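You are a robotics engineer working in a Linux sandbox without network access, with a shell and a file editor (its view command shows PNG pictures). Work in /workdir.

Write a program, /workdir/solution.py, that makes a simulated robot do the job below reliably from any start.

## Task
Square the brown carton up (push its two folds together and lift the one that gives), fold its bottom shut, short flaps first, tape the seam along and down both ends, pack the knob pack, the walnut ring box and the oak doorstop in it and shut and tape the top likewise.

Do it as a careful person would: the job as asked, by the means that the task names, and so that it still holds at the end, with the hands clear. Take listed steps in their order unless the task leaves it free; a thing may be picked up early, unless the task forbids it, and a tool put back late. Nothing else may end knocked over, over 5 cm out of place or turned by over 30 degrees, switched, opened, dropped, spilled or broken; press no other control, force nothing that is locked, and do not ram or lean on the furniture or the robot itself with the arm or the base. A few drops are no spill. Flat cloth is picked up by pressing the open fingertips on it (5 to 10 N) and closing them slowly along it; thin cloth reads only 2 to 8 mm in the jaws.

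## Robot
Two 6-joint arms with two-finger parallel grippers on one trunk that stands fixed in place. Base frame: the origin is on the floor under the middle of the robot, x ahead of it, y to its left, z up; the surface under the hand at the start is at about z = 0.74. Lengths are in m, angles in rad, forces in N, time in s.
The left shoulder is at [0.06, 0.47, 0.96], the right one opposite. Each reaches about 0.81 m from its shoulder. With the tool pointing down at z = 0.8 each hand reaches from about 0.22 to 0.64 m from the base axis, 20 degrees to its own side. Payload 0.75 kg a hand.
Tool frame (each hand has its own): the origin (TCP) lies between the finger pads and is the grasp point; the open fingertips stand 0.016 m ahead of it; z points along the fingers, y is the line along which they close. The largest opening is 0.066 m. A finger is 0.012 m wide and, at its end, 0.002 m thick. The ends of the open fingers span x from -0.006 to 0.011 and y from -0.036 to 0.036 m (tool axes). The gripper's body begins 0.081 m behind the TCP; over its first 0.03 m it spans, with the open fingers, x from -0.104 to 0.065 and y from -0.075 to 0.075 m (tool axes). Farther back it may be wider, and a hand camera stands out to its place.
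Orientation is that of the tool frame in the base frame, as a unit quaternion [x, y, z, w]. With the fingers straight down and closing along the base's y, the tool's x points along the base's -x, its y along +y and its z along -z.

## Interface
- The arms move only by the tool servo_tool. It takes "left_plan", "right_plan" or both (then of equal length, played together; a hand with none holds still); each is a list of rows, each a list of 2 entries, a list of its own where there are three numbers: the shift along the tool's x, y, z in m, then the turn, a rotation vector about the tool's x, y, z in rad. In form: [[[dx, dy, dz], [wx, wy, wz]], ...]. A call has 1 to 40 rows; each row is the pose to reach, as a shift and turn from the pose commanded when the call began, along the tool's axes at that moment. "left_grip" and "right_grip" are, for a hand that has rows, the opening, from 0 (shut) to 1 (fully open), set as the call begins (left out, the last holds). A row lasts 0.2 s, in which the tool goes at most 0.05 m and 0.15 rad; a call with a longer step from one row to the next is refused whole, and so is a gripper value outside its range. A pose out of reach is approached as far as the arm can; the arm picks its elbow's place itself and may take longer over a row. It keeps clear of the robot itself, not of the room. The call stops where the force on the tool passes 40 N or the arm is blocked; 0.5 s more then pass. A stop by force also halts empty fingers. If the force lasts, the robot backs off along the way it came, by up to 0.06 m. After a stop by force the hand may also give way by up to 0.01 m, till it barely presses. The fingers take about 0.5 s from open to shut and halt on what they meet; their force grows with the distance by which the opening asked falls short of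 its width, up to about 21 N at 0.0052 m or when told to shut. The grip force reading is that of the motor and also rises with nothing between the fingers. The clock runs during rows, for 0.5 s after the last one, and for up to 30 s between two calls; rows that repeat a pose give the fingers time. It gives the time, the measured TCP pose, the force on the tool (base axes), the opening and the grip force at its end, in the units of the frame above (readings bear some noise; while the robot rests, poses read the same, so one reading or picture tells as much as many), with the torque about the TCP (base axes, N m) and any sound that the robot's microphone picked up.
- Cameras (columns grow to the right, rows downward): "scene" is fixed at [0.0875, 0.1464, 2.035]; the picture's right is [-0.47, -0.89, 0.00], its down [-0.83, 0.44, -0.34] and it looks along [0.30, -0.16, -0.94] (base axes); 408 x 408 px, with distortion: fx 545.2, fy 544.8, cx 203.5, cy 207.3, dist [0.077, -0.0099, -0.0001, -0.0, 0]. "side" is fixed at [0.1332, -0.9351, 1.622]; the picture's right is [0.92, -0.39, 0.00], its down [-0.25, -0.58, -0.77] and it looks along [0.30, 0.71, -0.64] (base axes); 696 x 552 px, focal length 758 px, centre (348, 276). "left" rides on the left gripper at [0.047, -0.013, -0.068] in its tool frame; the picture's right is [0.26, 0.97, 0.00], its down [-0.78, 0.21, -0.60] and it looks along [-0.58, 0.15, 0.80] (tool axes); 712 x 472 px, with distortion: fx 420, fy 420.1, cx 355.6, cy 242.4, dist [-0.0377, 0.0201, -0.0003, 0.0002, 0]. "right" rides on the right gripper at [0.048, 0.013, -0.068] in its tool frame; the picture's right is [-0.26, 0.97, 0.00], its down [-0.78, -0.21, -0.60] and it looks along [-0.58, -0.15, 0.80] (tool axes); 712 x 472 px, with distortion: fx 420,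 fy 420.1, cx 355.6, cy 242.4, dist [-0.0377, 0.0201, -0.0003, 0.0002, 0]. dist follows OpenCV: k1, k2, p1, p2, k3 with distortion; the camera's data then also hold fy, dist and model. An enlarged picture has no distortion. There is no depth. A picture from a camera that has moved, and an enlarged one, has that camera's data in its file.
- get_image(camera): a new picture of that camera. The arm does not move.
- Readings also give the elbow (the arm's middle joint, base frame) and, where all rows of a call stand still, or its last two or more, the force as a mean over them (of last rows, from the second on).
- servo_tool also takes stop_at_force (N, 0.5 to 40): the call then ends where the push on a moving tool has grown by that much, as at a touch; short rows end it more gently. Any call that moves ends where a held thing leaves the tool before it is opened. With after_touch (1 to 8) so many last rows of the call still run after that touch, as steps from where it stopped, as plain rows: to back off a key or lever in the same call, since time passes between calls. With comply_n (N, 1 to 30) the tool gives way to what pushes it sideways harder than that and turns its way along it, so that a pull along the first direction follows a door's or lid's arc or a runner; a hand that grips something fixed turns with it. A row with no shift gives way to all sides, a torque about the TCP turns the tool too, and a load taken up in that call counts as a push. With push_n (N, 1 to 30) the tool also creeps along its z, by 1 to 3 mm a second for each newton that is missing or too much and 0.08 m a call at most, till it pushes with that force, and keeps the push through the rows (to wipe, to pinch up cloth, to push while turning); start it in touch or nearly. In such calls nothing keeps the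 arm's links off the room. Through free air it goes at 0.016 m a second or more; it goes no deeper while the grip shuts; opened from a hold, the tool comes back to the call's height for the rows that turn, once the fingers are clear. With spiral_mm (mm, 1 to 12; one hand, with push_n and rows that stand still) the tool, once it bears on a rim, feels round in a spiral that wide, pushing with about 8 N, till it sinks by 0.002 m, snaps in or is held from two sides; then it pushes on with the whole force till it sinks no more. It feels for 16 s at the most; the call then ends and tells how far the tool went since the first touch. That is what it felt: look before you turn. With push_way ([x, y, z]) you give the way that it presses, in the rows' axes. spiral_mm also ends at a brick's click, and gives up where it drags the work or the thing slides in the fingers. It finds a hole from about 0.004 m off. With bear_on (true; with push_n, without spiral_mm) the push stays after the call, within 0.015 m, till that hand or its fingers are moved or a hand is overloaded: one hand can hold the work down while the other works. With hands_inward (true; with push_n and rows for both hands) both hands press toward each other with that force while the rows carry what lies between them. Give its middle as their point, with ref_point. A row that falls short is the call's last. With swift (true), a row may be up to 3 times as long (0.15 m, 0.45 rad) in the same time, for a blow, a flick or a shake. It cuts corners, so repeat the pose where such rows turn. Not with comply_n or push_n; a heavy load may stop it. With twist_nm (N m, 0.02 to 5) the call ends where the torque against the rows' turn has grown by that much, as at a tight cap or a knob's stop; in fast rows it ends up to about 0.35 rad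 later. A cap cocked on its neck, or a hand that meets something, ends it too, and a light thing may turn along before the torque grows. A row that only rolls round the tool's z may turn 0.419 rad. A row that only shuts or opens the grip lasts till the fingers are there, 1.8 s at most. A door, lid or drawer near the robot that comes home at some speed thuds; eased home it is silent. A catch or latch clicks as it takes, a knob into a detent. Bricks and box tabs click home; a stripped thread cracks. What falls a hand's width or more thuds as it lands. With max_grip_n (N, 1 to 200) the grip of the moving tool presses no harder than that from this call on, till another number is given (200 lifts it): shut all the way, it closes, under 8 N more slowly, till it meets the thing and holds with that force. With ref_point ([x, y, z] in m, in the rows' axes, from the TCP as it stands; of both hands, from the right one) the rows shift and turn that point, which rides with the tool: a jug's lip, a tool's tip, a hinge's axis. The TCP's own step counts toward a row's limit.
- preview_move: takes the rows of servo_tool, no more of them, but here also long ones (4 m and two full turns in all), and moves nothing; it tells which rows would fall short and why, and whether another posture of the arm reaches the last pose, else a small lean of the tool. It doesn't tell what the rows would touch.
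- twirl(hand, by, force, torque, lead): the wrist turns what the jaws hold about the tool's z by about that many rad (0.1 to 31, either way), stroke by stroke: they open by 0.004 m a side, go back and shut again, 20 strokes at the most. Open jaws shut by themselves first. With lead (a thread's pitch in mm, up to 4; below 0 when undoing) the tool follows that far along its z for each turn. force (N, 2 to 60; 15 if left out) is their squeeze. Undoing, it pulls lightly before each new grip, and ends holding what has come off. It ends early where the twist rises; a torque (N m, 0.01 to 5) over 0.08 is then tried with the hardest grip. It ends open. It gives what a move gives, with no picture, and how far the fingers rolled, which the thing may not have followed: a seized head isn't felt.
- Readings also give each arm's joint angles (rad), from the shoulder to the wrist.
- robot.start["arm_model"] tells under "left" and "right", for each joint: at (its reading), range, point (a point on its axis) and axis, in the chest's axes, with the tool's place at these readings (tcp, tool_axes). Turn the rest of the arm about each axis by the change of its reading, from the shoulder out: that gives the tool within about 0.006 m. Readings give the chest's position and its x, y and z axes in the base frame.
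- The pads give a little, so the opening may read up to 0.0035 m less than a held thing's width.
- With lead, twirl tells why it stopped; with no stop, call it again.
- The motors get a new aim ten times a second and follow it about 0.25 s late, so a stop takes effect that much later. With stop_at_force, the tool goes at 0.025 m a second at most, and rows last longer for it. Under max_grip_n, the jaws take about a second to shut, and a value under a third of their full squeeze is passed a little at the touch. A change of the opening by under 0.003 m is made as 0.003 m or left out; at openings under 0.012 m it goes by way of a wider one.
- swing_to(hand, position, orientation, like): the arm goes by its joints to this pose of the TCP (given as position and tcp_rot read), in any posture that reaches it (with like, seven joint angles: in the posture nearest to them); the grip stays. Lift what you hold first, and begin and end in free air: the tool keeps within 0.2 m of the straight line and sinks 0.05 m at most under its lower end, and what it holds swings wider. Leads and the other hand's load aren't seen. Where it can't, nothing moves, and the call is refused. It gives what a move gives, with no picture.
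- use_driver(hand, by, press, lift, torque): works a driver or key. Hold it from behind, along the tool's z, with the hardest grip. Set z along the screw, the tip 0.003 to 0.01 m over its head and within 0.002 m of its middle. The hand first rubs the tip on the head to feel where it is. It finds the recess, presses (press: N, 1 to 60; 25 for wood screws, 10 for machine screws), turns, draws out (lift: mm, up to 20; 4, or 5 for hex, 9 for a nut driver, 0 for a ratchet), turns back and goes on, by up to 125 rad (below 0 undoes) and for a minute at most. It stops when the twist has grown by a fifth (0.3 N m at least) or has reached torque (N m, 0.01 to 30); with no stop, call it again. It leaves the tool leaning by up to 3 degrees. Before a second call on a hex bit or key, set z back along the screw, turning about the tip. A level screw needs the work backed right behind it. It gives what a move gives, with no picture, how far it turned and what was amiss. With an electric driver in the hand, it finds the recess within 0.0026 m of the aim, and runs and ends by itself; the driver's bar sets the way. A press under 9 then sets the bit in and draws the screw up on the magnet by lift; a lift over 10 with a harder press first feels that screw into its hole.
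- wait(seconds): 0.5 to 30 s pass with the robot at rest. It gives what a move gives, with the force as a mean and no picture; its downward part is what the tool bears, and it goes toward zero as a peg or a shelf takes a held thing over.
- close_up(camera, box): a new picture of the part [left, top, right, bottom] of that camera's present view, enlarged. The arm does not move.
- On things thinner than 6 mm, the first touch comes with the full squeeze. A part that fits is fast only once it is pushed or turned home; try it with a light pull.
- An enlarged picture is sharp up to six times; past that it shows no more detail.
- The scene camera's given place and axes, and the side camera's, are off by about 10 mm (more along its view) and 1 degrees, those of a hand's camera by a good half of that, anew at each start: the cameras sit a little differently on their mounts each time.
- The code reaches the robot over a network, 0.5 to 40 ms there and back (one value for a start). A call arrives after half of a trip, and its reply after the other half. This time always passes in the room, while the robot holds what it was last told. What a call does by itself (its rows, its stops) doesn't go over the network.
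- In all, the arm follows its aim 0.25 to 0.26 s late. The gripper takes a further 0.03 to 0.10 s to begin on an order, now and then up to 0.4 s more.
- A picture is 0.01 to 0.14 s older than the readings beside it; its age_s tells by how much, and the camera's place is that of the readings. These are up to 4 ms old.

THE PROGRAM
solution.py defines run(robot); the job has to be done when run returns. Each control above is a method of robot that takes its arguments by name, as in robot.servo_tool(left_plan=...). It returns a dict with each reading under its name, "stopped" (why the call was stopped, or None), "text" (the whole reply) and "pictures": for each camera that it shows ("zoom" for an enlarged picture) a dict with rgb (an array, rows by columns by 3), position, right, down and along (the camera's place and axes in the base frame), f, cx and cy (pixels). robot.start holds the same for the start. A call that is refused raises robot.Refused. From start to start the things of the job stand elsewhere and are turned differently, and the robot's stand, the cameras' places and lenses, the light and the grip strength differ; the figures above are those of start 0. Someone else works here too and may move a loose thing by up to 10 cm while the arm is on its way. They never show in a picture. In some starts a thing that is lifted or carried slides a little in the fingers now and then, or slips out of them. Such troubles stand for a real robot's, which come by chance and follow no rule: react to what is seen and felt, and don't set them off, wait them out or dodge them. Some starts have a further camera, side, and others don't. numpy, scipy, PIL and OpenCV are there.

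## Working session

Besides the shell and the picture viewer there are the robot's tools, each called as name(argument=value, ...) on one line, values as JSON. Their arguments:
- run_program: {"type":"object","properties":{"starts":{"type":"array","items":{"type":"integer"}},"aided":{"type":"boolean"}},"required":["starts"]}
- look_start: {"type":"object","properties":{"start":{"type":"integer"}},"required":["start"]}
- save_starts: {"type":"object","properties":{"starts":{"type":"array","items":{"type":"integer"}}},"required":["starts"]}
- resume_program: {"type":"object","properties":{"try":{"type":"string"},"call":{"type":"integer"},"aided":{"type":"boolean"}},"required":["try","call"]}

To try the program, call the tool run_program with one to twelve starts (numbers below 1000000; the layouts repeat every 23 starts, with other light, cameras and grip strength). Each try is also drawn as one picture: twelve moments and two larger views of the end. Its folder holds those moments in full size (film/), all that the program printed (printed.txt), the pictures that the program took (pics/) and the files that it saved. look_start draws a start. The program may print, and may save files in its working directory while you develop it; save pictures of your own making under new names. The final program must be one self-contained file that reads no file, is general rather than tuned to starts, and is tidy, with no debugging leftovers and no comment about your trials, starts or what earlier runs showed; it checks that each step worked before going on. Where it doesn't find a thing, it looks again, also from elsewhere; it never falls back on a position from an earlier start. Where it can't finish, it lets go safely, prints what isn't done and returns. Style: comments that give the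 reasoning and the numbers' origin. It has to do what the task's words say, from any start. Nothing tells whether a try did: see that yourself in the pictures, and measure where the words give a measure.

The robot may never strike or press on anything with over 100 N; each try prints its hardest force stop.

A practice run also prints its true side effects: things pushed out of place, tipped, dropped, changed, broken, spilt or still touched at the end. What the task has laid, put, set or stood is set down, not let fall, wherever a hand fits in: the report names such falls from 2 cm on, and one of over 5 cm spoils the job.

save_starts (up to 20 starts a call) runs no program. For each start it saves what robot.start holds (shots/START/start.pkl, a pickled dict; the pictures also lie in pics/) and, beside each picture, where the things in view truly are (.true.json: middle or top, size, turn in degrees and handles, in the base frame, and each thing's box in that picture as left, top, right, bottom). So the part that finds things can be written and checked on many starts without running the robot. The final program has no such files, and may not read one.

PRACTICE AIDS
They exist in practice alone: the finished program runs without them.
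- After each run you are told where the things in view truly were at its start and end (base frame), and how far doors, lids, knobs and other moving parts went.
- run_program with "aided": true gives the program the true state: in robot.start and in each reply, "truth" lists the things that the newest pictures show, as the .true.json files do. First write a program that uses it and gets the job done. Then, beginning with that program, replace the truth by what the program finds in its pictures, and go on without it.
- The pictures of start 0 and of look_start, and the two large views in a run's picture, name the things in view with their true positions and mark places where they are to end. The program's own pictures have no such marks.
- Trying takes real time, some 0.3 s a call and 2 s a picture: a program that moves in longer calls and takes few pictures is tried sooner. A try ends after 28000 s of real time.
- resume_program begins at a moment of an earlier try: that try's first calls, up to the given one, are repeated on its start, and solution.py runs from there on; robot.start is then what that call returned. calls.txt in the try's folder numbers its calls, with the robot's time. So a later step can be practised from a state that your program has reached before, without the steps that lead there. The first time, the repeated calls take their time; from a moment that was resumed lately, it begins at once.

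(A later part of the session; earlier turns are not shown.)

```bash
cd /workdir; cat src/j_tape.py
```

```text
# ------------------------------------------------------------------------------------------ taping

# The gun at work, in the carton's frame: nose down, with the tape trailing toward +x.
NOSE_DOWN = turn_y(90) @ turn_x(90)
# The handle is taken just behind the roll. The gun swivels in the pads there, and slides on by some millimetres.
GUN_PIVOT = shift(-0.046, -0.017, 0.028)
GUN_HANG = shift(-0.053, -0.018, 0.032) @ turn_y(-36) @ turn_z(180) @ DOWN @ shift(z=TIP)
GUN_SWIVELS = range(-16, 33, 8)     # how much more steeply than that it may come to hang
READY = (140, 40, -55)      # off the far end; see gun_hand
# The gun is turned over the middle of the table's free part, with its nose just above things that are set aside, so
# that it does not fall far should it slip. It hangs too steeply to swivel, and with its straight edge downward.
TURNING_PLACE, TURNING_HANG = shift(0.42, -0.36, TABLE + 0.2), turn_z(-42) @ shift(y=0.05) @ turn_y(57) @ turn_z(45)


class Taper(Folder):
    """Tapes the seam with the gun in the right hand."""

    taped = False       # the gun has been all along the seam
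    gun_away = False    # it has been taken up, and has not yet been seen back in its place
    gun_home = None
    roller_stop = READY
    misses = 0          # how often the tape has not taken everywhere

    def gun_ways(self, gun, hang=34):
        """The hand's ways while the gun's nose stays on the table: as the gun swivels up in the fingers until it hangs
        at an angle, and as the hand then stands it steeply on its nose and lifts it.

        The wrist's roll has a gap of 12 degrees just about here; if need be the gun is taken and left that much askew.
        """
        def arc(stages, askew):
            return [gun @ shift(0.2 * (1 - cos(slope)), 0, 0.2 * sin(slope)) @ GUN_PIVOT @ turn_y(tilt)
                    @ turn_z(180 - askew) @ DOWN @ shift(z=0.008) for slope, tilt in stages]

        arm = self.right
        askew = next((askew for askew in (0, 3, -3, 6, -6, 9, -9, 12, -12) if arm.posture_for(
            arc([(0, 0), (45, 10)], askew - 2.5) + arc([(45, 10), (0, 0)], askew + 2.5)) is not None), 0)
        swivel, steepen = (arc(np.linspace(*ends, 9), askew) for ends in itertools.pairwise([(0, 0), (hang, 0), (hang + 22, 22)]))
        # Where the gun lies far out, the arm has to draw it in on its nose meanwhile.
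        back = next(back for back in np.arange(0, 0.5, 0.01) if norm(arm.wrist(shift(-back) @ steepen[-1])) < arm.REACH - 0.015)
        steepen = [shift(-share * back) @ pose for share, pose in zip(np.linspace(0, 1, len(steepen)), steepen)]
        return swivel, steepen + [shift(back / 2 - 0.06, 0, 0.08) @ steepen[-1]]

    def check_gun(self):
        if not 0.017 < self.right.width < 0.028:     # the handle is 24 mm thick
            raise Failed("the tape gun is not in the hand")

    def take_gun(self):
        """Takes the gun so that it sits at about 35 degrees to the hand, at which the arm gets it round both ends.

        In a light grip it swivels under its own weight. Then it is gripped hard and stood steeply on its nose
        before it is lifted, so that it swivels no farther.
        """
        def nearer():
            swivel, _ = self.gun_ways(self.gun.pose)
            self.approach({arm: [shift(z=0.1) @ swivel[0], *swivel]})
            self.settle({arm: shift(z=0.05) @ swivel[0]})

        arm = self.right
        self.close_in(self.gun, lambda: {arm: [shift(0.03, 0, 0.16) @ self.gun_ways(self.gun.pose)[0][0]]},
                      by_hand=True, nearer=nearer, grip=0.75)
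        swivel, steepen = self.gun_ways(self.gun.pose)
        self.lower(arm, swivel[0], step=0.012)
        self.stay([arm], grip=0.0, hold=8, max_grip_n=10)
        self.check_gun()
        if self.gun_home is None or not (self.gun_away or self.gun_is_home()):      # somebody else may have moved it
            self.gun_home = self.gun.pose
        self.held, self.gun.seen, self.gun_away = GUN_HANG, False, True
        arm.load, arm.put_back = [place(inv(self.held), solid) for solid in WHOLE_GUN], self.put_gun_back
        self.settle({arm: swivel}, step=0.02, within=0.005, hold=3)
        self.stay([arm], grip=0.0, hold=4, max_grip_n=200)
        self.move({arm: steepen}, step=0.02)

    def see_gun(self, swivels=(0,), twist=0.02):
        """Sees how the gun sits in the hand, and returns whether that could be made out."""
        arm = self.right
        self.check_gun()
        views = [self.hand_view(arm), self.zoom(place(arm.pose @ inv(self.held), (0.03, 0, 0.029)), 0.4)]
        self.held, support = self.seat(arm, self.held, WHOLE_GUN, reddish, views, swivels, twist)
        return support > 0.55

    def put_gun_back(self):
        """Goes the way of taking it backward, as the gun would jam in the fingers if it were pushed down on its nose."""
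        arm, home = self.right, self.gun_home @ shift(-0.007)       # by this much it has slid on
        swivel, steepen = self.gun_ways(home)
        self.swing_gun(self.postures_for({arm: [steepen[-1], *swivel[::-1]]})[arm])
        self.see_gun(GUN_SWIVELS)
        swivel, steepen = self.gun_ways(home, hang=np.degrees(np.arccos(-self.held[2, 2])))
        self.learn([arm])
        self.settle({arm: [shift(z=0.012) @ pose for pose in steepen[::-1]]}, 0.004, LEVEL, step=0.02)
        self.settle({arm: swivel[::-1]}, step=0.015, within=0.004)
        self.grip([arm], 0.05)
        self.gun.state[:], self.gun.seen = (*self.gun_home[:2, 3], yaw_of(self.gun_home)), True
        self.rise([arm], 0.16)
        self.debug("gun back")
        self.park(arm)

    def seize_gun(self, gun, way, options):
        """Grips a gun that has fallen by the end of its handle, and returns the hand's way on from there.

        way(handle, option) leads that end from where it is; the first option that is in reach is taken.
        """
        def hands(choice):
            option, spin = choice
            aside = {self.gun: -0.017, self.fallen_gun: 0.017, self.standing_gun: 0}[gun]
            handle = gun.pose @ shift(-0.107, aside, 0.028)
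            path = [pose @ turn_z(spin) @ DOWN @ shift(z=0.008) for pose in way(handle, option)]
            return {arm: [path[0] @ shift(z=-0.12), *path]}

        def plan():
            return hands(self.in_reach(hands, itertools.product(options, (0, 180))))

        arm = self.right
        self.close_in(gun, plan, by_hand=True, grip=0.9)
        _, grip, *path = plan()[arm]
        self.settle({arm: grip @ shift(z=-0.05)})
        self.settle({arm: grip}, step=0.012)
        self.grip([arm], 0)
        gun.seen = False
        return path

    def leave_gun(self, path):
        """Leads the handle along the rest of its way and lets go of it there."""
        arm = self.right
        self.settle({arm: path}, 0.005, step=0.02)
        self.grip([arm], 0.06)
        self.move({arm: [arm.goal @ shift(z=-0.08), shift(z=0.08) @ arm.goal @ shift(z=-0.08)]})
        self.park(arm)

    def draw_gun_in(self, gun):
        """Drags a gun that has rolled far out to the turning place. The hand leans as much as it must to reach it."""
        def way(handle, lean):
            handle = shift(*handle[:3, 3]) @ turn_y(-lean) @ shift(*-handle[:3, 3]) @ handle
            return [handle, shift(*(TURNING_PLACE - gun.pose)[:2, 3]) @ handle]

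        self.leave_gun(self.seize_gun(gun, way, (0, 8, 16, 24)))

    def topple_gun(self):
        """Tips the standing gun past its balance: toward its plate, unless there is more room or reach the other way."""
        def way(handle, side):
            edge = shift(0, -side * 0.029, -0.028)
            return [handle @ edge @ turn_x(side * angle) @ inv(edge) for angle in (0, 15, 30, 45)]

        sides = (1, -1) if place(inv(self.standing_gun.pose), TURNING_PLACE[:3, 3])[1] < 0.05 else (-1, 1)
        self.leave_gun(self.seize_gun(self.standing_gun, way, sides))

    def turn_gun_over(self):
        """Lifts the gun that lies on its hub so that it swivels down in the fingers, and lays it on its plate.

        It hangs up to 25 degrees short of plumb, so the hand rocks to get it past that before its nose is set down.
        """
        def way(handle, rest):
            nose = rest @ shift(0.153, -0.017, 0.028) @ turn_z(180)
            return [handle, handle @ shift(0.087, 0, 0.29),
                    nose @ shift(0.12, 0, 0.3), nose @ shift(0.12, 0, 0.3) @ turn_y(-40), nose @ shift(0.02, 0, 0.29),
                    *(nose @ shift(0.26 * sin(angle), 0, 0.26 * cos(angle)) for angle in range(10, 91, 10))]

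        def lay_down():
            self.settle({arm: path[0]}, 0.008, step=0.02)
            self.debug("hung")
            self.move({arm: path[1:4]}, step=0.02, turn=0.1)
            self.debug("rocked")
            self.leave_gun(path[4:])

        arm, taken = self.right, Plan.covered(self.others(None), 1.0, 0.015)
        rests = [on_table(x, self.gun_home[1, 3] + 0.03, yaw) for yaw in (60, 90, 30, 120, 0) for x in (0.42, 0.38)]
        rests.sort(key=lambda rest: (Plan.covered([place(rest, solid) for solid in WHOLE_GUN]) & taken).any())
        path = self.seize_gun(self.fallen_gun, way, rests)
        self.check_gun()
        arm.load, arm.put_back = [block((-60, 60), (-60, 60), (0, 260))], lay_down
        lay_down()

    def find_gun(self):
        """Finds the gun after it has been in the hand. If it has slipped out, it may have come to rest any way."""
        self.find_standing()
        for _ in range(5):
            gun = next(filter(self.look_for, (self.gun, self.fallen_gun, self.standing_gun)), None)
            if gun is None:
                break
            near = norm(gun.state[:2] - self.right.shoulder[:2]) < 0.48     # from farther out it cannot be lifted
            if gun is self.gun and (near or self.gun_is_home()):
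                return
            if not near:
                self.draw_gun_in(gun)
            elif gun is self.fallen_gun:
                self.turn_gun_over()
            else:
                self.topple_gun()
        raise Failed("the tape gun is not to be had")

    def tidy_gun(self):
        """Leaves the gun where it was taken from, also if it has slipped out of the hand on the way."""
        if not self.right.load:
            self.find_gun()
            if not self.gun_is_home():
                self.take_gun()
        if self.right.load:
            self.put_gun_back()
        self.find(self.gun)
        if not self.gun_is_home():
            raise Failed("the tape gun does not lie where it was")
        self.gun_away = False

    def gun_is_home(self):
        return np.all(np.less(distance(self.gun.pose, self.gun_home), (0.025, 0.25)))

    def gun_hand(self, x, z, lean):
        """The hand for the roller's middle at x and z (mm, from the middle of the rim) and the gun's lean toward -x.

        The gun leans less where the arm would not reach.
        """
        roller = self.carton.facing(TAPE_YAW) @ shift(x / 1000, 0, self.rim + z / 1000)
        hands = [roller @ turn_y(-share * lean) @ NOSE_DOWN @ shift(*-ROLLER) @ self.held for share in np.linspace(1, 0.75, 16)]
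        return next((hand for hand in hands if norm(self.right.wrist(hand)) < self.right.REACH), hands[-1])

    def swing_gun(self, end):
        """Swings to a posture by way of the turning place. The gun goes the way round that the wrist's roll has to go."""
        arm, start = self.right, self.right.posture
        first, last = (yaw_of(arm.actual(joints) @ inv(self.held) @ turn_y(-90)) for joints in (start, end))
        roll = np.degrees(start[5] - end[5])
        for share in np.linspace(0.2, 0.9, 5):
            hand = TURNING_PLACE @ turn_z(first + share * (roll + wrap(last - first - roll))) @ TURNING_HANG @ self.held
            for x, y, radius, _ in self.obstacles():    # the nose gives the carton a wide berth
                nearest = norm(place(hand, np.vstack(arm.load))[:, :2] - (x, y), axis=1).min()
                hand = shift(y=min(nearest - radius - 0.02, 0)) @ hand
            posture, between = max(arm.solutions(hand), key=lambda joints: joints[4] * end[4]), start + share * (end - start)
            self.swing({arm: np.clip(between + wrap(posture - between, 2 * np.pi), *arm.limits.T)}, hold=0)
        self.swing({arm: end}, hold=0)

    def bring_gun(self):
        """Brings the gun to the far end and sees how it sits in the hand."""
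        arm, stops = self.right, [(150, 70, 0), (125, -30, -62), (0, 15, 0), (-122, -18, 62)]
        self.swing_gun(self.postures_for({arm: [self.gun_hand(*stop) for stop in stops]})[arm])
        self.move({arm: self.gun_hand(*READY)}, hold=2)
        if not self.see_gun(GUN_SWIVELS):
            raise Failed("it cannot be seen how the tape gun sits in the hand")

    def roll(self, *stops, push=None, along="xyz", within=0.003):
        """Leads the roller through stops (see gun_hand) and makes it catch up along some of the carton's axes.

        It may push with a force meanwhile. A gun that is pressed on swivels square to the card, so it is held square.
        """
        arm, frame = self.right, self.carton.facing(TAPE_YAW)[:3, :3]
        arm.point = place(inv(self.held), ROLLER)
        stops = np.vstack([np.linspace(a, b, 5)[1:] for a, b in itertools.pairwise([self.roller_stop, *stops])])
        self.roller_stop, axes = stops[-1], frame.T[[axis in along for axis in "xyz"]]
        self.move({arm: [self.gun_hand(*stop) for stop in stops]}, step=0.008, turn=0.07, push=push and {arm: frame @ push})
        arm.slant = np.clip(arm.slant + 0.8 * rotvec_of(arm.goal @ inv(arm.pose)), -0.07, 0.07)
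        if push:    # what gun and carton give is made up for
            way = arm.force / norm(push)
            arm.deeper = way * np.clip(place(arm.pose - arm.goal, arm.point) @ way, 0, 0.01)
            self.learn([arm], axes, arm.point, within)
            self.stay([arm])
        self.catch_up([arm], within, axes, arm.point)
        self.debug("roll", self.roller_stop)
        self.check_gun()

    def aim_anew(self, **options):
        """The carton may have given way and the gun swivelled, and the tape takes only within 12 mm of the seam's line."""
        self.see_gun(**options)
        self.glance(self.carton, glimpse=True)

    def hold_down(self, inward, up, lean):
        """The left hand steps to another place, so far inward of its crease, and presses the carton down there."""
        left, spot = self.left, self.on_long_flap(self.left, inward, up, lean)
        self.settle({left: shift(z=0.025) @ left.goal}, 0.008, np.eye(3)[2:], step=0.01)
        self.settle({left: shift(z=0.025) @ spot}, 0.003, LEVEL, step=0.01)
        self.press({left: spot}, 20, step=0.008)

    def lay_tape(self):
        """Lays the tape up the far end, along the seam and down the near end, in one strip.

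        The roller touches the ends at x = 111 and the top at z = 16. The tape takes from about 4 N on, and bridges
        up to 40 mm where it is not pressed. The gun twists in the grip unless it leans nearly the way that it pushes.
        """
        left, roll, force = self.left, self.roll, 6 + 0.5 * min(self.misses, 3)
        on_far_end, on_top, on_near_end = (-force, 0, 0), (0, 0, -8), (force + 1.25, 0, 0)
        self.roller_stop = READY
        roll((135, 5, -60), within=0.008)
        # Rolled upward, the gun would droop in the grip, so the far end is dabbed twice.
        for z, lean in ((-37, -60), (-11, -62)):
            roll((120, z, lean), within=0.004)
            roll((111, z, lean), push=on_far_end, along="y")
            roll((121, z, lean), along="")
            self.aim_anew()
        # The roller would catch under the rim, so it is lifted round the corners.
        roll((117, 22, -45), (100, 27, -20), (94, 27, -5), within=0.006)
        self.see_gun()
        roll((90, 24, -5), within=0.004)
        roll((90, 16, -5), push=on_top, along="y")
        roll((52, 16, 0), push=on_top, along="y")
        self.hold_down(0.02, 0.006, 50)      # the tape now holds the flaps, and the left hand makes way
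        roll((-20, 16, 5), push=on_top, along="y")
        roll((-90, 16, 15), push=on_top, along="y")
        lean = 76 if self.rim == RIM_BOTTOM_UP else 66      # lower down, the hand would meet the robot's stand
        roll((-94, 24, 20), (-118, 22, 45), (-122, 6, lean + 3), within=0.01)
        self.hold_down(0.045, 0.002, 5)      # only the very ends of the fingers do not slide on card
        self.aim_anew(twist=1e-4)       # pressed on the top, the gun does not twist
        roll((-118, -6, lean + 6), within=0.004)
        roll((-111, -7, lean + 6), push=on_near_end, along="yz", within=0.004)
        roll((-111, -42, lean), push=on_near_end, along="yz", within=0.004)
        # The roll would meet the rim before the blade meets the card, but the tape parts as the gun is drawn away.
        roll((-135, -36, lean - 9), (-160, -20, 45), (-165, 70, 25), along="")
        self.taped, left.busy = True, False
        self.move({left: [self.on_long_flap(left, 0.04, 0.02, 10), self.on_long_flap(left, -0.01, 0.07, 35)]})
        self.park(left)
        roll((-60, 110, 0), along="")

    def end_views(self):
        """Each hand looks at the end of the carton that is on its side, the right one from as far round as it reaches."""
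        ends = {self.left: turn_z(180) @ shift(0.1), self.right: shift(0.1) @ turn_z(-30)}
        self.approach({arm: [self.carton.facing(TAPE_YAW) @ end @ shift(0.06, 0, self.rim + 0.04) @ turn_y(35)
                             @ turn_z(180) @ DOWN] for arm, end in ends.items()}, grip=1.0, hold=2)
        views = [self.hand_view(arm) for arm in self.arms]
        self.park()
        return views

    def check_tape(self):
        """Looks at the seam from above and at each end from a hand. Taped card is redder than the card beside it."""
        def redder(view, points):
            """By how much, on the paler of the two sides of the seam."""
            def tone(*offsets):
                pixels = view.project(place(pose, np.array(points)[:, None] + np.outer(offsets, (0, 1, 0))))
                return np.median(sample(view.red, pixels), axis=1)

            return np.min([tone(*side * np.r_[0.008, 0.012, 0.016]) - tone(*side * np.r_[0.034, 0.04, 0.046])
                           for side in (1, -1)], axis=0)

        self.find_standing()
        pose, above = self.carton.facing(TAPE_YAW), self.close_view(self.carton, self.carton.state)
        near, far = self.end_views()
        # The tape measures 0.1 to 0.25 and bare card under 0.02; where the tape glares, another view shows it.
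        seam = [(x, 0, self.rim + 0.002) for x in np.linspace(-0.084, 0.084, 15)]
        along = np.mean(np.max([redder(view, seam) for view in (above, near, far)], axis=0) > 0.04)
        # Down the ends only what runs on from the rim counts, as the other side's tape comes up to meet it.
        ends = [redder(view, [(x, 0, self.rim - depth) for depth in np.arange(0.0125, 0.07, 0.005)]) > 0.07
                for view, x in ((near, -0.0985), (far, 0.0985))]
        down = [0.01 + 0.005 * np.cumprod(taped).sum() for taped in ends]
        self.debug("tape", along, down, (above, near, far))
        if along < 0.9 or min(down) < 0.033:
            self.misses += 1
            raise Failed("the tape does not run all along the seam and down both ends")

    def shut(self):
        """Shuts and tapes the upper side. After trouble it goes on from where it had got to."""
        if not self.flaps[2]:
            self.fold_short_flaps()
        if not self.taped:
            if self.gun_away:
                self.find_gun()
            self.fold_long_flaps()
            self.take_gun()
            self.bring_gun()
            self.lay_tape()
        self.tidy_gun()
        self.taped = False
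        self.check_tape()
        self.flaps = (90,) * 4
```

```bash
cd /workdir; cat src/a_core.py
```

```text
"""Squares up a flat carton, shuts and tapes its bottom, packs three things, shuts and tapes its top.

Lengths are in metres. Poses are 4 x 4 matrices; a hand's pose is that of the point between its
fingertips, with the tool's axes. Joint angles are in radians, all other angles in degrees.
"""
import itertools
import re
from collections import namedtuple
from contextlib import suppress
from functools import partial

import cv2
import numpy as np
from scipy.optimize import least_squares
from scipy.spatial.transform import Rotation

TABLE = 0.74        # height of the table top; both hands feel for it, which ties all heights to it
TIP = 0.016         # the fingertips stand this far ahead of the TCP
FULL_OPEN = 0.066


class Failed(Exception):
    """A step did not have the effect that it should have."""


# ---------------------------------------------------------------------------------------- geometry

def shift(x=0.0, y=0.0, z=0.0):
    pose = np.eye(4)
    pose[:3, 3] = x, y, z
    return pose


def motion(offset, rotvec):
    pose = shift(*offset)
    pose[:3, :3] = cv2.Rodrigues(np.asarray(rotvec, float))[0]
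    return pose


def turn_x(angle):
    return motion((0, 0, 0), (np.radians(angle), 0, 0))


def turn_y(angle):
    return motion((0, 0, 0), (0, np.radians(angle), 0))


def turn_z(angle):
    return motion((0, 0, 0), (0, 0, np.radians(angle)))


def on_table(x, y, yaw=0.0):
    return shift(x, y, TABLE) @ turn_z(yaw)


def yaw_of(pose):
    return np.degrees(np.arctan2(pose[1, 0], pose[0, 0]))


def rotvec_of(pose):
    return Rotation.from_matrix(pose[:3, :3]).as_rotvec()


def place(pose, points):
    return np.asarray(points, float) @ pose[:3, :3].T + pose[:3, 3]


def blend(a, b, share):
    """The pose that lies the given share of the way from a to b."""
    pose = a @ motion((0, 0, 0), share * rotvec_of(inv(a) @ b))
    pose[:3, 3] = a[:3, 3] + share * (b[:3, 3] - a[:3, 3])
    return pose


def distance(a, b):
    """How far apart two poses are, as a length and as an angle in radians."""
    return norm(a[:3, 3] - b[:3, 3]), norm(rotvec_of(inv(a) @ b))


def wrap(angle, period=360.0):
    return (angle + period / 2) % period - period / 2


def sin(angle):
    return np.sin(np.radians(angle))


def cos(angle):
    return np.cos(np.radians(angle))


def block(xs, ys, zs):
    """The corners of a block; its bounds are given in millimetres."""
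    return np.array(list(itertools.product(xs, ys, zs)), float) / 1000


inv, norm = np.linalg.inv, np.linalg.norm
DOWN = turn_y(180)  # fingers down and closing along y; the bulky side of the hand points to +x
LEVEL = np.eye(3)[:2]


# -------------------------------------------------------------------------------------------- arms

# The hand as convex solids, measured in pictures of it: finger rail, camera, bulky side, wrist.
HAND_BODY = [block((-21, 21), (-80, 80), (-122, -95)), block((22, 65), (-26, 26), (-113, -88)),
             block((-125, -22), (-22, 22), (-160, -113)), block((-35, 35), (-35, 35), (-230, -120))]


def fingers(width):
    """The last 45 mm of both fingers, which taper to their tips, as measured in pictures."""
    one = np.vstack([block((-1.4, 8.5), (0.2, 1.3), (0,)), block((-18.3, 17.2), (5.1, 21.5), (-45,))])
    return [(one + (0, width / 2, 0)) * (1, side, 1) for side in (1, -1)]


def whole_fingers(width, start=0.0):
    """Both fingers, generously, from a distance behind their tips up to the rail."""
    one = np.vstack([block((-3 - 0.4 * start, 10 + 0.3 * start), (-1, 3 + 0.5 * start), (1 - start,)),
                     block((-30, 30), (-1, 38), (-70, -95))])
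    return [(one + (0, width / 2, 0)) * (1, side, 1) for side in (1, -1)]


def hand_at(pose, width):
    return [place(pose, part) for part in HAND_BODY + whole_fingers(width)]


HAND_POINTS = np.vstack(hand_at(np.eye(4), FULL_OPEN) + fingers(FULL_OPEN))


class Arm:
    """One arm's kinematics, with the errors of its readings: an offset for each joint and a shift."""

    # Link lengths, and the upper arm's built-in bend, as robot.start["arm_model"] has them.
    UPPER, FORE, HAND, BEND = 0.3059, 0.3000, 0.1997 + TIP, 0.1974
    REACH = 0.592   # of the wrist; a stretched arm cannot make up for its sag
    STIFFNESS = np.array([72, 225, 220, 95, 140, 30])   # N m per rad, from the joints' lag under known loads

    def __init__(self, name, start):
        self.name = name
        self.side = 1 if name == "left" else -1
        model = start["arm_model"][name]
        self.shoulder = np.add(model["point"][1], start["chest position"])
        self.limits = np.delete(model["range"], 2, axis=0) + (0.02, -0.02)  # joint 3 is a dummy
        self.errors = np.zeros(9)
        self.load = []      # what the hand holds, as solids in its own frame
        self.put_back = None    # the step that returns this to where it was taken from
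        self.busy = False   # it holds the work, and must not be parked for a better view
        self.far = 0.615    # the leaflets' stands begin here at the nearest
        self.read(start)
        self.rebase()

    def read(self, reply):
        self.joints = np.delete(reply[self.name + "_joint angles"], 2)
        turned = Rotation.from_quat(reply[self.name + "_tcp_rot"]).as_rotvec()
        self.reading = motion(reply[self.name + "_position"], turned) @ shift(z=TIP)
        self.width = reply[self.name + "_grip_width"]
        self.strain = norm(reply[self.name + "_wrist_force"])
        self.pressure = reply[self.name + "_wrist_force"][2] - 2    # on the way down, 2 N of it are the joints' friction

    def rebase(self):
        """Takes the measured pose for the commanded one, as the robot does after a stop."""
        self.command = self.reading
        self.aim_at(self.joints)

    def aim_at(self, posture):
        self.goal, self.posture = self.actual(posture), posture
        self.lead = np.zeros(3)     # how far the command has to lie beyond the goal for the hand to get there
        self.slant = np.zeros(3)    # the same for its attitude, as a rotation vector; this matters only with a long tool
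        self.force = np.zeros(3)    # what the hand is to push with at the goal
        self.point = np.zeros(3)    # where it pushes, in its own frame: with the fingertips or with a tool
        self.deeper = np.zeros(3)   # how much farther than reckoned it has to be sent for that

    def led(self, pose):
        """What has to be commanded for a pose."""
        turned = motion((0, 0, 0), self.slant) @ pose
        return shift(*self.lead + self.deeper + place(pose - turned, self.point)) @ turned

    def leaning(self, lean, roll):
        """The hand's attitude, leaning out to its own side. At a roll of 90 its bulky side is outward, at -90 inward."""
        return turn_x(-self.side * lean) @ turn_z(self.side * roll) @ DOWN

    def nominal(self, joints):
        waist, upper, elbow, roll, pitch, spin = np.degrees(joints)
        base = shift(*self.shoulder) @ turn_z(-self.side * waist)
        wrist = (base @ turn_y(upper + np.degrees(self.BEND)) @ shift(z=self.UPPER)
                 @ turn_y(elbow - 90 - np.degrees(self.BEND)) @ shift(x=self.FORE))
        return (wrist @ turn_x(-self.side * roll) @ turn_y(pitch) @ turn_x(-self.side * spin)
                @ turn_y(90) @ shift(z=self.HAND))

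    def actual(self, joints, errors=None):
        errors = self.errors if errors is None else errors
        return shift(*errors[6:]) @ self.nominal(joints + errors[:6])

    @property
    def pose(self):
        return self.actual(self.joints) @ inv(self.nominal(self.joints)) @ self.reading

    def jacobian(self, joints):
        moved = [place(self.nominal(joints + step), self.point) for step in 1e-5 * np.eye(6)]
        return (moved - place(self.nominal(joints), self.point)) / 1e-5

    def give(self, joints, force):
        """How far the soft joints must be commanded past a posture for the hand to push with a force."""
        return self.jacobian(joints) @ force / self.STIFFNESS if force.any() else 0.0

    def hardness(self):
        """The force for each metre by which fingertips that cannot slide are sent deeper; it is 1 to 5 N a millimetre."""
        jacobian = self.jacobian(self.joints)
        return inv(jacobian.T / self.STIFFNESS @ jacobian)[2, 2]

    def solids(self):
        """The whole arm as convex solids, a little too large, for telling what it hides."""
        pose, bulk = self.pose, block(*[(-48, 48)] * 3)
        waist, upper = np.degrees(self.joints[:2])
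        elbow = place(shift(*self.shoulder) @ turn_z(-self.side * waist) @ turn_y(upper + np.degrees(self.BEND)),
                      (0, 0, self.UPPER))
        links = itertools.pairwise([self.shoulder, elbow, place(pose, (0, 0, -self.HAND))])
        return [np.vstack([bulk + a, bulk + b]) for a, b in links] + hand_at(pose, self.width)

    def wrist(self, pose):
        return pose[:3, 3] - self.HAND * pose[:3, 2] - self.errors[6:] - self.shoulder

    def solutions(self, pose):
        """Both postures (as they would be read) for a pose; one beyond reach gives the stretched arm."""
        wrist = self.wrist(pose)
        span = min(norm(wrist), self.UPPER + self.FORE - 0.004)
        azimuth, rise = np.arctan2(wrist[1], wrist[0]), np.arcsin(wrist[2] / norm(wrist))
        at_shoulder = np.arccos((self.UPPER ** 2 + span ** 2 - self.FORE ** 2) / (2 * self.UPPER * span))
        at_wrist = np.arcsin(np.sin(at_shoulder) * self.UPPER / self.FORE)
        upper, droop = np.pi / 2 - rise - at_shoulder - self.BEND, at_wrist - rise
        rest = inv(turn_z(np.degrees(azimuth)) @ turn_y(np.degrees(droop))) @ pose @ turn_y(-90)
        found = []
        for flip in (1, -1):
            roll = np.arctan2(flip * rest[1, 0], -flip * rest[2, 0])
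            spin = np.arctan2(flip * rest[0, 1], flip * rest[0, 2])
            joints = np.array([-self.side * azimuth, upper, droop + np.pi / 2 - upper, -self.side * roll,
                               flip * np.arccos(np.clip(rest[0, 0], -1, 1)), -self.side * spin])
            found.append(wrap(joints - self.errors[:6], 2 * np.pi))
        return found

    def follow(self, poses, posture, slack):
        """The postures that lead through neighbouring poses from the given one on."""
        path = []
        for pose in poses:
            turns = [wrap(joints - posture, 2 * np.pi) for joints in self.solutions(pose)]
            posture = np.clip(posture + min(turns, key=norm), *self.limits.T)
            short, askew = distance(self.actual(posture), pose)
            if short > slack or askew > 10 * slack:
                raise Failed(f"the {self.name} arm does not reach {np.round(pose[:3, 3], 3)}")
            path.append(posture)
        return path

    def posture_for(self, poses):
        """The posture from which the arm gets through all poses farthest from its joints' ends, or None."""
        if max(norm(self.wrist(pose)) for pose in poses) > self.REACH:
            return None
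        dense = [poses[0]] + interpolate({self: poses[0]}, {self: poses}, 0.03, 0.2)[self]
        best, best_room = None, -np.inf
        for first in self.solutions(poses[0]):
            try:
                path = np.array(self.follow(dense, first, slack=0.002))
            except Failed:
                continue
            room = min((path - self.limits[:, 0])[:, 3:].min(), (self.limits[:, 1] - path)[:, 3:].min())
            if room > best_room:
                best, best_room = path[0], room
        return best

    def parked(self, wrist):
        """The arm drawn in high and to its own side, out of the scene camera's view of the work."""
        return np.r_[-0.7, -0.65, 2.2, wrist]

    def route(self, end, obstacles):
        """Postures up to `end`, so close to each other that the robot follows the same joint path."""
        def through(*stops):
            return [joints for a, b in itertools.pairwise(stops)
                    for joints in np.linspace(a, b, int(np.abs(b - a).max() / 0.12) + 2)[1:]]

        def raised(joints, height):
            pose = self.actual(joints)
            pose[2, 3] = height + max(self.actual(ends)[2, 3] for ends in (start, end))
            return np.clip(min(self.solutions(pose), key=lambda other: norm(other - joints)), *self.limits.T)

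        def drawn_in(joints, share):
            return joints + share * (self.parked(joints[3:]) - joints)

        # The arm goes no farther out of its way than it must.
        start = self.posture
        at_ends = np.vstack([self.outline(start), self.outline(end)])
        floor = min(TABLE + 0.08, at_ends[:, 2].min() - 0.005)
        detours, snug, margin = [(drawn_in, share) for share in (0, 0.3, 0.6, 1)], obstacles, 0.03
        if self.load:   # it is rather kept over the table, and goes up and down as near to things as it is at the ends
            detours[1:1], margin = [(raised, height) for height in (0.01, 0.04, 0.1, 0.2)], 0.02
            snug = [(x, y, norm(at_ends[at_ends[:, 2] < top, :2] - (x, y), axis=1).min(initial=radius) - 0.004, top)
                    for x, y, radius, top in obstacles]
        for detour, amount in detours:
            via = detour(start, amount), detour(end, amount)
            path = through(start, *via, end)
            if self.stays_clear(through(*via), floor, obstacles) and self.stays_clear(path, floor, snug, margin):
                break
        return path

    def outline(self, joints):
        return place(self.actual(joints), np.vstack([HAND_POINTS, *self.load]))

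    def stays_clear(self, postures, floor, obstacles=(), margin=0.03):
        """Whether hand and load stay above a floor, the robot's stand and upright cylinders, and short of the leaflets.

        The stand reaches to x = 0.2 and z = 0.833. Leaflets that face the robot lean back; those that face away
        overhang to 35 mm behind their foot.
        """
        x, y, z = np.vstack([self.outline(joints) for joints in postures]).T
        return (np.all(z > np.where(x < 0.2 + margin, 0.833 + 0.6 * margin, floor))
                and np.all((x < self.far + np.minimum(0.005 + 0.45 * (z - TABLE), 0.03)) | (z > 1.03))
                and all(np.all((z > top) | (np.hypot(x - cx, y - cy) > radius)) for cx, cy, radius, top in obstacles))


def interpolate(starts, paths, step, turn):
    """Fills in poses, the same number for each arm, so that none is more than a step from the last."""
    dense = {arm: [starts[arm]] for arm in paths}
    for i in range(max(map(len, paths.values()))):
        legs = {arm: (dense[arm][-1], path[min(i, len(path) - 1)]) for arm, path in paths.items()}
        count = max(np.max(np.divide(distance(*leg), (step, turn))) for leg in legs.values())
        count = max(1, int(np.ceil(count - 1e-6)))
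        for arm, leg in legs.items():
            dense[arm] += [blend(*leg, (j + 1) / count) for j in range(count)]
    return {arm: poses[1:] for arm, poses in dense.items()}


def together(steps):
    """Turns a list of poses for several hands into a path for each hand."""
    return {arm: [poses[arm] for poses in steps] for arm in steps[0]}


class Mover:
    """Moves the hands to true poses, in spite of the readings' errors and the soft joints."""

    def __init__(self, robot):
        self.robot = robot
        self.left, self.right = self.arms = Arm("left", robot.start), Arm("right", robot.start)

    def play(self, postures, grip=None, hold=1, **options):
        """Sends the arms through postures, as rows of tool poses."""
        paths = {arm: [arm.nominal(joints) @ shift(z=-TIP) for joints in path] for arm, path in postures.items()}
        rows = interpolate({arm: arm.command @ shift(z=-TIP) for arm in paths}, paths, 0.048, 0.145)
        rows = {arm: poses + poses[-1:] * hold for arm, poses in rows.items()}
        if grip is not None:
            options.update({arm.name + "_grip": grip[arm] if isinstance(grip, dict) else grip for arm in rows})
        for first in range(0, max(map(len, rows.values())), 40):
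            for arm, poses in rows.items():
                steps = [shift(z=TIP) @ inv(arm.command) @ pose for pose in poses[first:first + 40]]
                options[arm.name + "_plan"] = [[s[:3, 3].tolist(), rotvec_of(s).tolist()] for s in steps]
            reply = self.robot.servo_tool(**options)
            short = next((reply[key] for key in reply if "out of reach" in key), None)
            played = int(re.search(r"\d+", short)[0]) if short else 40     # a row that falls short is the call's last
            for arm in self.arms:
                arm.read(reply)
                if reply["stopped"]:
                    arm.rebase()
                elif arm in rows:
                    arm.command = rows[arm][first:first + played][-1] @ shift(z=TIP)
                    if short:
                        arm.aim_at(arm.joints)
            if reply["stopped"] or short:
                raise Failed(reply["stopped"] or short)

    def move(self, paths, step=0.03, turn=0.12, push=None, **options):
        """Moves straight through true poses; on the way each hand's push changes to the given one, or to none."""
        paths = {arm: path if isinstance(path, list) else [path] for arm, path in paths.items()}
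        dense = interpolate({arm: arm.goal for arm in paths}, paths, step, turn)
        postures, forces, push = {}, {}, push or {}
        for arm, poses in dense.items():
            arm.deeper *= arm in push
            slack = 0.012 + distance(arm.goal, arm.led(arm.goal))[0]
            postures[arm] = arm.follow([arm.led(pose) for pose in poses], arm.posture, slack)
            forces[arm] = np.linspace(arm.force, push.get(arm, np.zeros(3)), len(poses) + 1)[1:]
        self.play({arm: [joints + arm.give(joints, force) for joints, force in zip(path, forces[arm])]
                   for arm, path in postures.items()}, **options)
        for arm, poses in dense.items():
            arm.goal, arm.posture, arm.force = poses[-1], postures[arm][-1], forces[arm][-1]

    def learn(self, arms, axes=np.eye(3), point=(0, 0, 0), within=0.0):
        """Leads from now on by what the hands' point trails along the axes. Returns the arms that trailed."""
        lags = {arm: axes.T @ axes @ (place(arm.goal, point) - place(arm.pose, point)) for arm in arms}
        trailing = [arm for arm in arms if norm(lags[arm]) > within]
        for arm in trailing:
            arm.lead = np.clip(arm.lead + 0.9 * lags[arm], -0.03, (0.03, 0.03, 0.04))
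        return trailing

    def settle(self, paths, within=0.002, axes=np.eye(3), point=(0, 0, 0), **options):
        """Moves, then corrects along the given axes until the hands' point is where it should be."""
        self.move(paths, **options)
        self.catch_up(paths, within, axes, point)

    def catch_up(self, arms, within, axes=np.eye(3), point=(0, 0, 0)):
        for _ in range(4):
            # Friction alone reads up to 15 N; a hand that reads 25 N is held up by something.
            trailing = self.learn([arm for arm in arms if arm.strain < 25], axes, point, within)
            if not trailing:
                break
            self.stay(trailing)

    def press(self, paths, force, within=2.5, **options):
        """Moves while pressing down, then corrects the hands' heights until each of them reads that force."""
        self.move(paths, push={arm: (0, 0, -force) for arm in paths}, **options)
        for _ in range(4):
            amiss = [arm for arm in paths if abs(arm.pressure - force) > within]
            if not amiss:
                break
            for arm in amiss:
                arm.deeper[2] -= np.clip(0.8 * (force - arm.pressure) / arm.hardness(), -0.005, 0.005)
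            self.stay(amiss)

    def slide(self, hands):
        """Drags what lies under the shut fingertips along their ways, and lifts them off it."""
        self.settle({arm: shift(z=0.012) @ poses[0] for arm, poses in hands.items()}, within=0.003)
        self.press({arm: poses[0] for arm, poses in hands.items()}, 6, step=0.006)
        for i in range(1, max(map(len, hands.values())), 3):
            self.press({arm: poses[i:i + 3] for arm, poses in hands.items()}, 6, within=7, step=0.015)
            self.learn(hands, LEVEL, within=0.004)
        self.stay(hands)
        for arm in hands:
            arm.lead[:2] = 0    # or the hands would drag it on as they ease off
        self.stay(hands, hold=0)
        self.rise(hands, 0.07, step=0.015)

    def lower(self, arm, pose, **options):
        """Lowers the fingers beside a thing. If one has landed on it, going on would roll it over."""
        self.settle({arm: pose}, **options)
        if arm.pose[2, 3] - pose[2, 3] > 0.005 and arm.pressure > 10:
            raise Failed("a finger has landed on something")

    def stay(self, arms, **options):
        self.move({arm: arm.goal for arm in arms}, push={arm: arm.force for arm in arms}, **options)

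    def grip(self, arms, width):
        for arm in arms:
            arm.load = []
        self.stay(arms, grip=min(width / FULL_OPEN, 1.0), hold=3)

    def rise(self, arms, height, **options):
        self.move({arm: shift(z=height) @ arm.goal for arm in arms}, **options)

    def obstacles(self):
        return []

    def swing(self, postures, **options):
        """Goes joint by joint to postures, by way of the parking place where the direct way is unsafe."""
        for arm, end in postures.items():
            if arm.posture[4] * end[4] < 0:
                self.bend_over(arm, end)
        self.play({arm: arm.route(end, self.obstacles()) for arm, end in postures.items()}, **options)
        for arm, end in postures.items():
            arm.aim_at(end)
            if np.abs(arm.joints - end).max() > 0.5:
                arm.aim_at(arm.joints)
                raise Failed(f"the {arm.name} arm ended in another posture")

    def bend_over(self, arm, end):
        """Bends the wrist to its other side. Rows of poses cannot lead through a straight wrist."""
        before, after = (arm.parked((end[3], np.copysign(0.5, joints[4]), end[5])) for joints in (arm.posture, end))
        self.swing({arm: before}, hold=0)
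        self.swing_to(arm, after)

    def swing_to(self, arm, posture):
        """Leaves the way to the robot. Unlike rows, this commands a pose outright, so that it is known exactly afterward."""
        tcp = arm.nominal(posture) @ shift(z=-TIP)
        arm.read(self.robot.swing_to(hand=arm.name, position=tcp[:3, 3].tolist(), like=np.insert(posture, 2, 0).tolist(),
                                     orientation=Rotation.from_matrix(tcp[:3, :3]).as_quat().tolist()))
        arm.command = arm.nominal(posture)
        arm.aim_at(posture)

    @staticmethod
    def postures_for(plans):
        postures = {arm: arm.posture_for(plan) for arm, plan in plans.items()}
        if any(posture is None for posture in postures.values()):
            raise Failed("the work is out of reach")
        return postures

    def approach(self, plans, **options):
        """Swings to the first pose of each plan, in a posture that serves for the whole plan."""
        self.swing(self.postures_for(plans), **options)

    @staticmethod
    def in_reach(plan, options):
        """The first of the options for which the arms get through plan(option)."""
        for option in options:
            if all(arm.posture_for(poses) is not None for arm, poses in plan(option).items()):
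                return option
        raise Failed("the work is out of reach")

    def park(self, *arms):
        away = {arm: arm.parked(arm.posture[3:]) for arm in arms or self.arms if not arm.busy}
        away = {arm: posture for arm, posture in away.items() if np.abs(posture - arm.posture).max() > 0.05}
        if away:
            self.swing(away)
```

```bash
cd /workdir; cat src/z_job.py; grep -n "wait" runs/115_start150/calls.txt; ls runs/115_start150/ runs/115_start150/film; cat runs/115_start152/printed.txt
```

```text
# ----------------------------------------------------------------------------------------- the job

class Job(Packer):
    """Runs the steps, and after any trouble gets the hands clear so that the step can begin anew."""

    def let_go(self):
        reply = self.robot.wait(seconds=1)      # fingers that have lost their load are still closing
        for arm in self.arms:
            arm.read(reply)
            arm.busy = False
            if arm.width < 0.012:   # nothing that is carried is this thin
                arm.load = []
        pinching = [arm for arm in self.arms if 0.0005 < arm.width < 0.012]
        if pinching:
            self.grip(pinching, 0.033)
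        clear = self.carton.top + 0.06
        for arm in self.arms:
            back = shift(z=0.01) @ arm.goal @ shift(z=-0.025)
            low = arm.outline(arm.posture)[:, 2].min()
            if low < clear:
                with suppress(Failed):      # at the end of its reach the arm gets clear by parking
                    self.move({arm: [back, shift(z=clear - low) @ back]}, step=0.015)
        self.park(*(arm for arm in self.arms if not arm.load))      # a parked hand is not over the table
        for arm in self.arms:
            with suppress(self.robot.Refused):      # a row that fell short has left the command unknown
                self.swing_to(arm, arm.posture)
            if arm.load:
                arm.put_back()

    def succeeds(self, step, *arguments):
        try:
            step(*arguments)
            return True
        except (Failed, self.robot.Refused) as trouble:
            print(f"Trouble: {trouble}")
        for _ in range(3):
            with suppress(Failed, self.robot.Refused):
                self.let_go()
                break
        return False

    def steps(self):
        yield "measuring the robot", self.calibrate
        yield "finding the things", self.survey
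        yield "squaring the carton up", self.square_up
        yield "standing it bottom up", self.stand_up
        yield "shutting and taping the bottom", self.shut
        yield "turning it over", self.turn_over
        for which in ("first", "second", "third"):
            yield f"packing the {which} item", self.pack
        yield "shutting and taping the top", self.shut

    def square_up(self):
        self.drag()
        self.square()

    def debug(self, *a):
        pass


def run(robot):
    job = Job(robot)
    steps = list(job.steps())
    for done, (_, step) in enumerate(steps):
        if not any(job.succeeds(step) for _ in range(4)):
            print("Not done:", "; ".join(name for name, _ in steps[done:]))
            return
    print("The carton is packed, shut and taped.")
262:262 512.0 s wait
632:632 1162.1 s wait
774:774 1401.2 s wait
835:835 1512.1 s wait
895:895 1619.0 s wait
955:955 1726.0 s wait
runs/115_start150/:
calls.txt
film
film.png
pics
printed.txt
solution.py

runs/115_start150/film:
00_0s.png
01_43s.png
02_112s.png
03_172s.png
04_250s.png
05_409s.png
06_568s.png
07_885s.png
08_1034s.png
09_1223s.png
10_1511s.png
11_1727s.png
Trouble: the right arm does not reach [ 0.503 -0.425  1.054]
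Trouble: the right arm does not reach [ 0.505 -0.425  1.055]
Trouble: the right arm does not reach [ 0.508 -0.424  1.057]
Trouble: the right arm does not reach [ 0.509 -0.423  1.058]
Not done: shutting and taping the bottom; turning it over; packing the first item; packing the second item; packing the third item; shutting and taping the top
```

```bash
cd /workdir; sed -n 245,264p runs/115_start150/calls.txt; echo; sed -n 560,636p runs/115_start150/calls.txt; echo; sed -n 760,776p runs/115_start150/calls.txt; cat dev/gp.py dev/gq.py
```

```text
245 472.4 s servo_tool
246 474.4 s servo_tool
247 475.3 s servo_tool
248 476.8 s servo_tool
249 477.8 s servo_tool
250 478.7 s servo_tool
251 480.2 s servo_tool
252 481.8 s servo_tool
253 483.3 s servo_tool
254 484.2 s servo_tool
255 485.1 s servo_tool
256 486.1 s servo_tool
257 487.0 s servo_tool
258 488.5 s servo_tool
259 489.4 s servo_tool
260 490.4 s servo_tool
261 491.5 s servo_tool
262 512.0 s wait
263 515.8 s servo_tool
264 520.7 s servo_tool

560 1024.5 s servo_tool
561 1025.4 s servo_tool
562 1027.4 s servo_tool
563 1029.5 s servo_tool
564 1031.4 s servo_tool
565 1032.3 s servo_tool
566 1033.2 s servo_tool
567 1034.2 s servo_tool
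568 1035.5 s servo_tool
569 1039.8 s servo_tool
570 1045.5 s servo_tool
571 1045.6 s close_up
572 1045.7 s close_up
573 1045.7 s close_up
574 1051.1 s servo_tool
575 1051.1 s get_image
576 1052.6 s servo_tool
577 1053.5 s servo_tool
578 1053.6 s get_image
579 1054.9 s servo_tool
580 1056.4 s servo_tool
581 1058.4 s servo_tool
582 1058.4 s get_image
583 1061.9 s servo_tool
584 1062.0 s close_up
585 1062.1 s get_image
586 1063.3 s servo_tool
587 1064.2 s servo_tool
588 1065.7 s servo_tool
589 1066.6 s servo_tool
590 1067.6 s servo_tool
591 1068.5 s servo_tool
592 1070.4 s servo_tool
593 1071.3 s servo_tool
594 1072.6 s servo_tool
595 1073.6 s servo_tool
596 1075.7 s servo_tool
597 1077.0 s servo_tool
598 1080.9 s servo_tool
599 1086.5 s servo_tool
600 1086.5 s close_up
601 1091.9 s servo_tool
602 1092.0 s close_up
603 1093.0 s servo_tool
604 1093.9 s servo_tool
605 1094.8 s servo_tool
606 1095.7 s servo_tool
607 1097.2 s servo_tool
608 1098.2 s servo_tool
609 1099.7 s servo_tool
610 1104.6 s servo_tool
611 1107.0 s servo_tool
612 1108.3 s servo_tool
613 1113.8 s servo_tool
614 1113.8 s close_up
615 1122.9 s servo_tool
616 1124.2 s servo_tool
617 1124.2 s close_up
618 1125.4 s servo_tool
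619 1126.3 s servo_tool
620 1128.2 s servo_tool
621 1129.8 s servo_tool
622 1130.7 s servo_tool
623 1131.6 s servo_tool
624 1133.1 s servo_tool
625 1134.0 s servo_tool
626 1135.6 s servo_tool
627 1137.1 s servo_tool
628 1138.0 s servo_tool
629 1138.9 s servo_tool
630 1140.5 s servo_tool
631 1141.6 s servo_tool
632 1162.1 s wait
633 1165.8 s servo_tool
634 1171.0 s servo_tool
635 1171.0 s close_up
636 1171.1 s close_up

760 1367.0 s get_image
761 1367.0 s close_up
762 1367.3 s close_up
763 1369.1 s servo_tool
764 1370.0 s servo_tool
765 1371.5 s servo_tool
766 1372.5 s servo_tool
767 1374.0 s servo_tool
768 1374.9 s servo_tool
769 1381.9 s servo_tool
770 1383.6 s servo_tool
771 1388.5 s servo_tool
772 1394.6 s servo_tool
773 1399.7 s servo_tool
774 1401.2 s wait
775 1405.5 s servo_tool
776 1406.3 s swing_to
from dry import *
import dry
rec=[]
class Tr(Dry):
    def play(s,postures,grip=None,hold=1,**o):
        arm=s.right
        if arm.load and getattr(s,'gun_away',False):
            w=where()
            path=postures.get(arm,[arm.posture])
            pts=[]
            for q in path:
                G=arm.actual(q)@inv(s.held)
                low=np.vstack([place(G,x) for x in WHOLE_GUN])[:,2].min()
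                pts.append(np.r_[place(G,(0.03,0,0.025)),place(G,ROLLER),low,G[:3,0]])
            rec.append((w,arm in postures,max(len(p) for p in postures.values()),np.array(pts)))
        Dry.play(s,postures,grip,hold,**o)
dry.Dry=Tr
n=int(sys.argv[1]); g=setup(n,0)
for name,step in list(g.steps())[2:int(sys.argv[2])]:
    g.succeeds(step)
np.set_printoptions(precision=3,suppress=True,linewidth=200)
for w,mv,k,p in rec:
    if 'roll' in w and k<3: continue
    print(w[-38:].ljust(38),'R' if mv else 'l',k,'cm',p[-1,:3],'roller',p[-1,3:6],'low %.3f..%.3f'%(p[:,6].min()-TABLE,p[:,6].max()-TABLE),'minx %.3f'%p[:,0].min(),'nose',np.round(p[-1,7:],2))
from dry import *
import dry
_route=Arm.route
LOG=[]
def why(s,p,floor,obst,margin=.03):
    x,y,z=np.vstack([s.outline(q) for q in p]).T
    d={'floor':floor-z,'stand':np.minimum(.2+margin-x,.833+.6*margin-z),'leaf':np.minimum(x-s.far-np.minimum(.005+.45*(z-TABLE),.03),1.03-z)}
    for cx,cy,r,t in obst: d['carton']=np.minimum(t-z,r-np.hypot(x-cx,y-cy))
    return ' '.join('%s%.0f'%(k,v.max()*1e3) for k,v in d.items() if v.max()>0)
def route(s,end,obst):
    p=_route(s,end,obst)
    if s.load and 'swing_gun' in where():
        L=place(inv(G[0].held),(.03,0,.025)); c=np.array([place(s.actual(q),L) for q in [s.posture]+p]); way=norm(np.diff(c,axis=0),axis=1).sum()
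        low=[place(s.actual(q),np.vstack(s.load))[:,2].min()-TABLE for q in p]
        floor=min(TABLE+.08,*(s.outline(j)[:,2].min()-.005 for j in (s.posture,end)))
        w=why(s,np.linspace(s.posture,end,12),floor,obst)
        if w or VERB: LOG.append('\n    %s way %.2f minx %.2f low<%.2f %s>%s %s'%(where().split('>')[0][:3],way,c[:,0].min(),max(low),c[0].round(2),c[-1].round(2),w))
    return p
Arm.route=route; G=[0]; VERB=os.environ.get('V')
class Tr(Dry):
    def take_gun(s):
        s.carton.state[:2]+=s.rng.uniform((-.008,-.022),(.008,.005)); Dry.take_gun(s)
dry.Dry=Tr
def sim(a):
    n,seed,last=a; LOG.clear(); G[0]=g=setup(n,seed)
    for name,step in list(g.steps())[2:last]:
        if not any(g.succeeds(step) for _ in range(2)): g.log.append('NOT DONE '+name); break
        g.log.append('|')
    print(n,seed,''.join(g.log),*LOG,*['\n    x %s %s %.0f'%(*k,d*1e3) for k,d in g.hits.items() if 'swing' in k[1] and not(k[0]=='stand' and 'bring' in k[1])],flush=True)
if __name__=='__main__':
    seeds=eval(sys.argv[1]); last=int(sys.argv[2]); ns=list(map(int,sys.argv[3:])) or range(23)
    from multiprocessing import Pool
    Pool(2).map(sim,[(n,s,last) for s in seeds for n in ns],1)
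```

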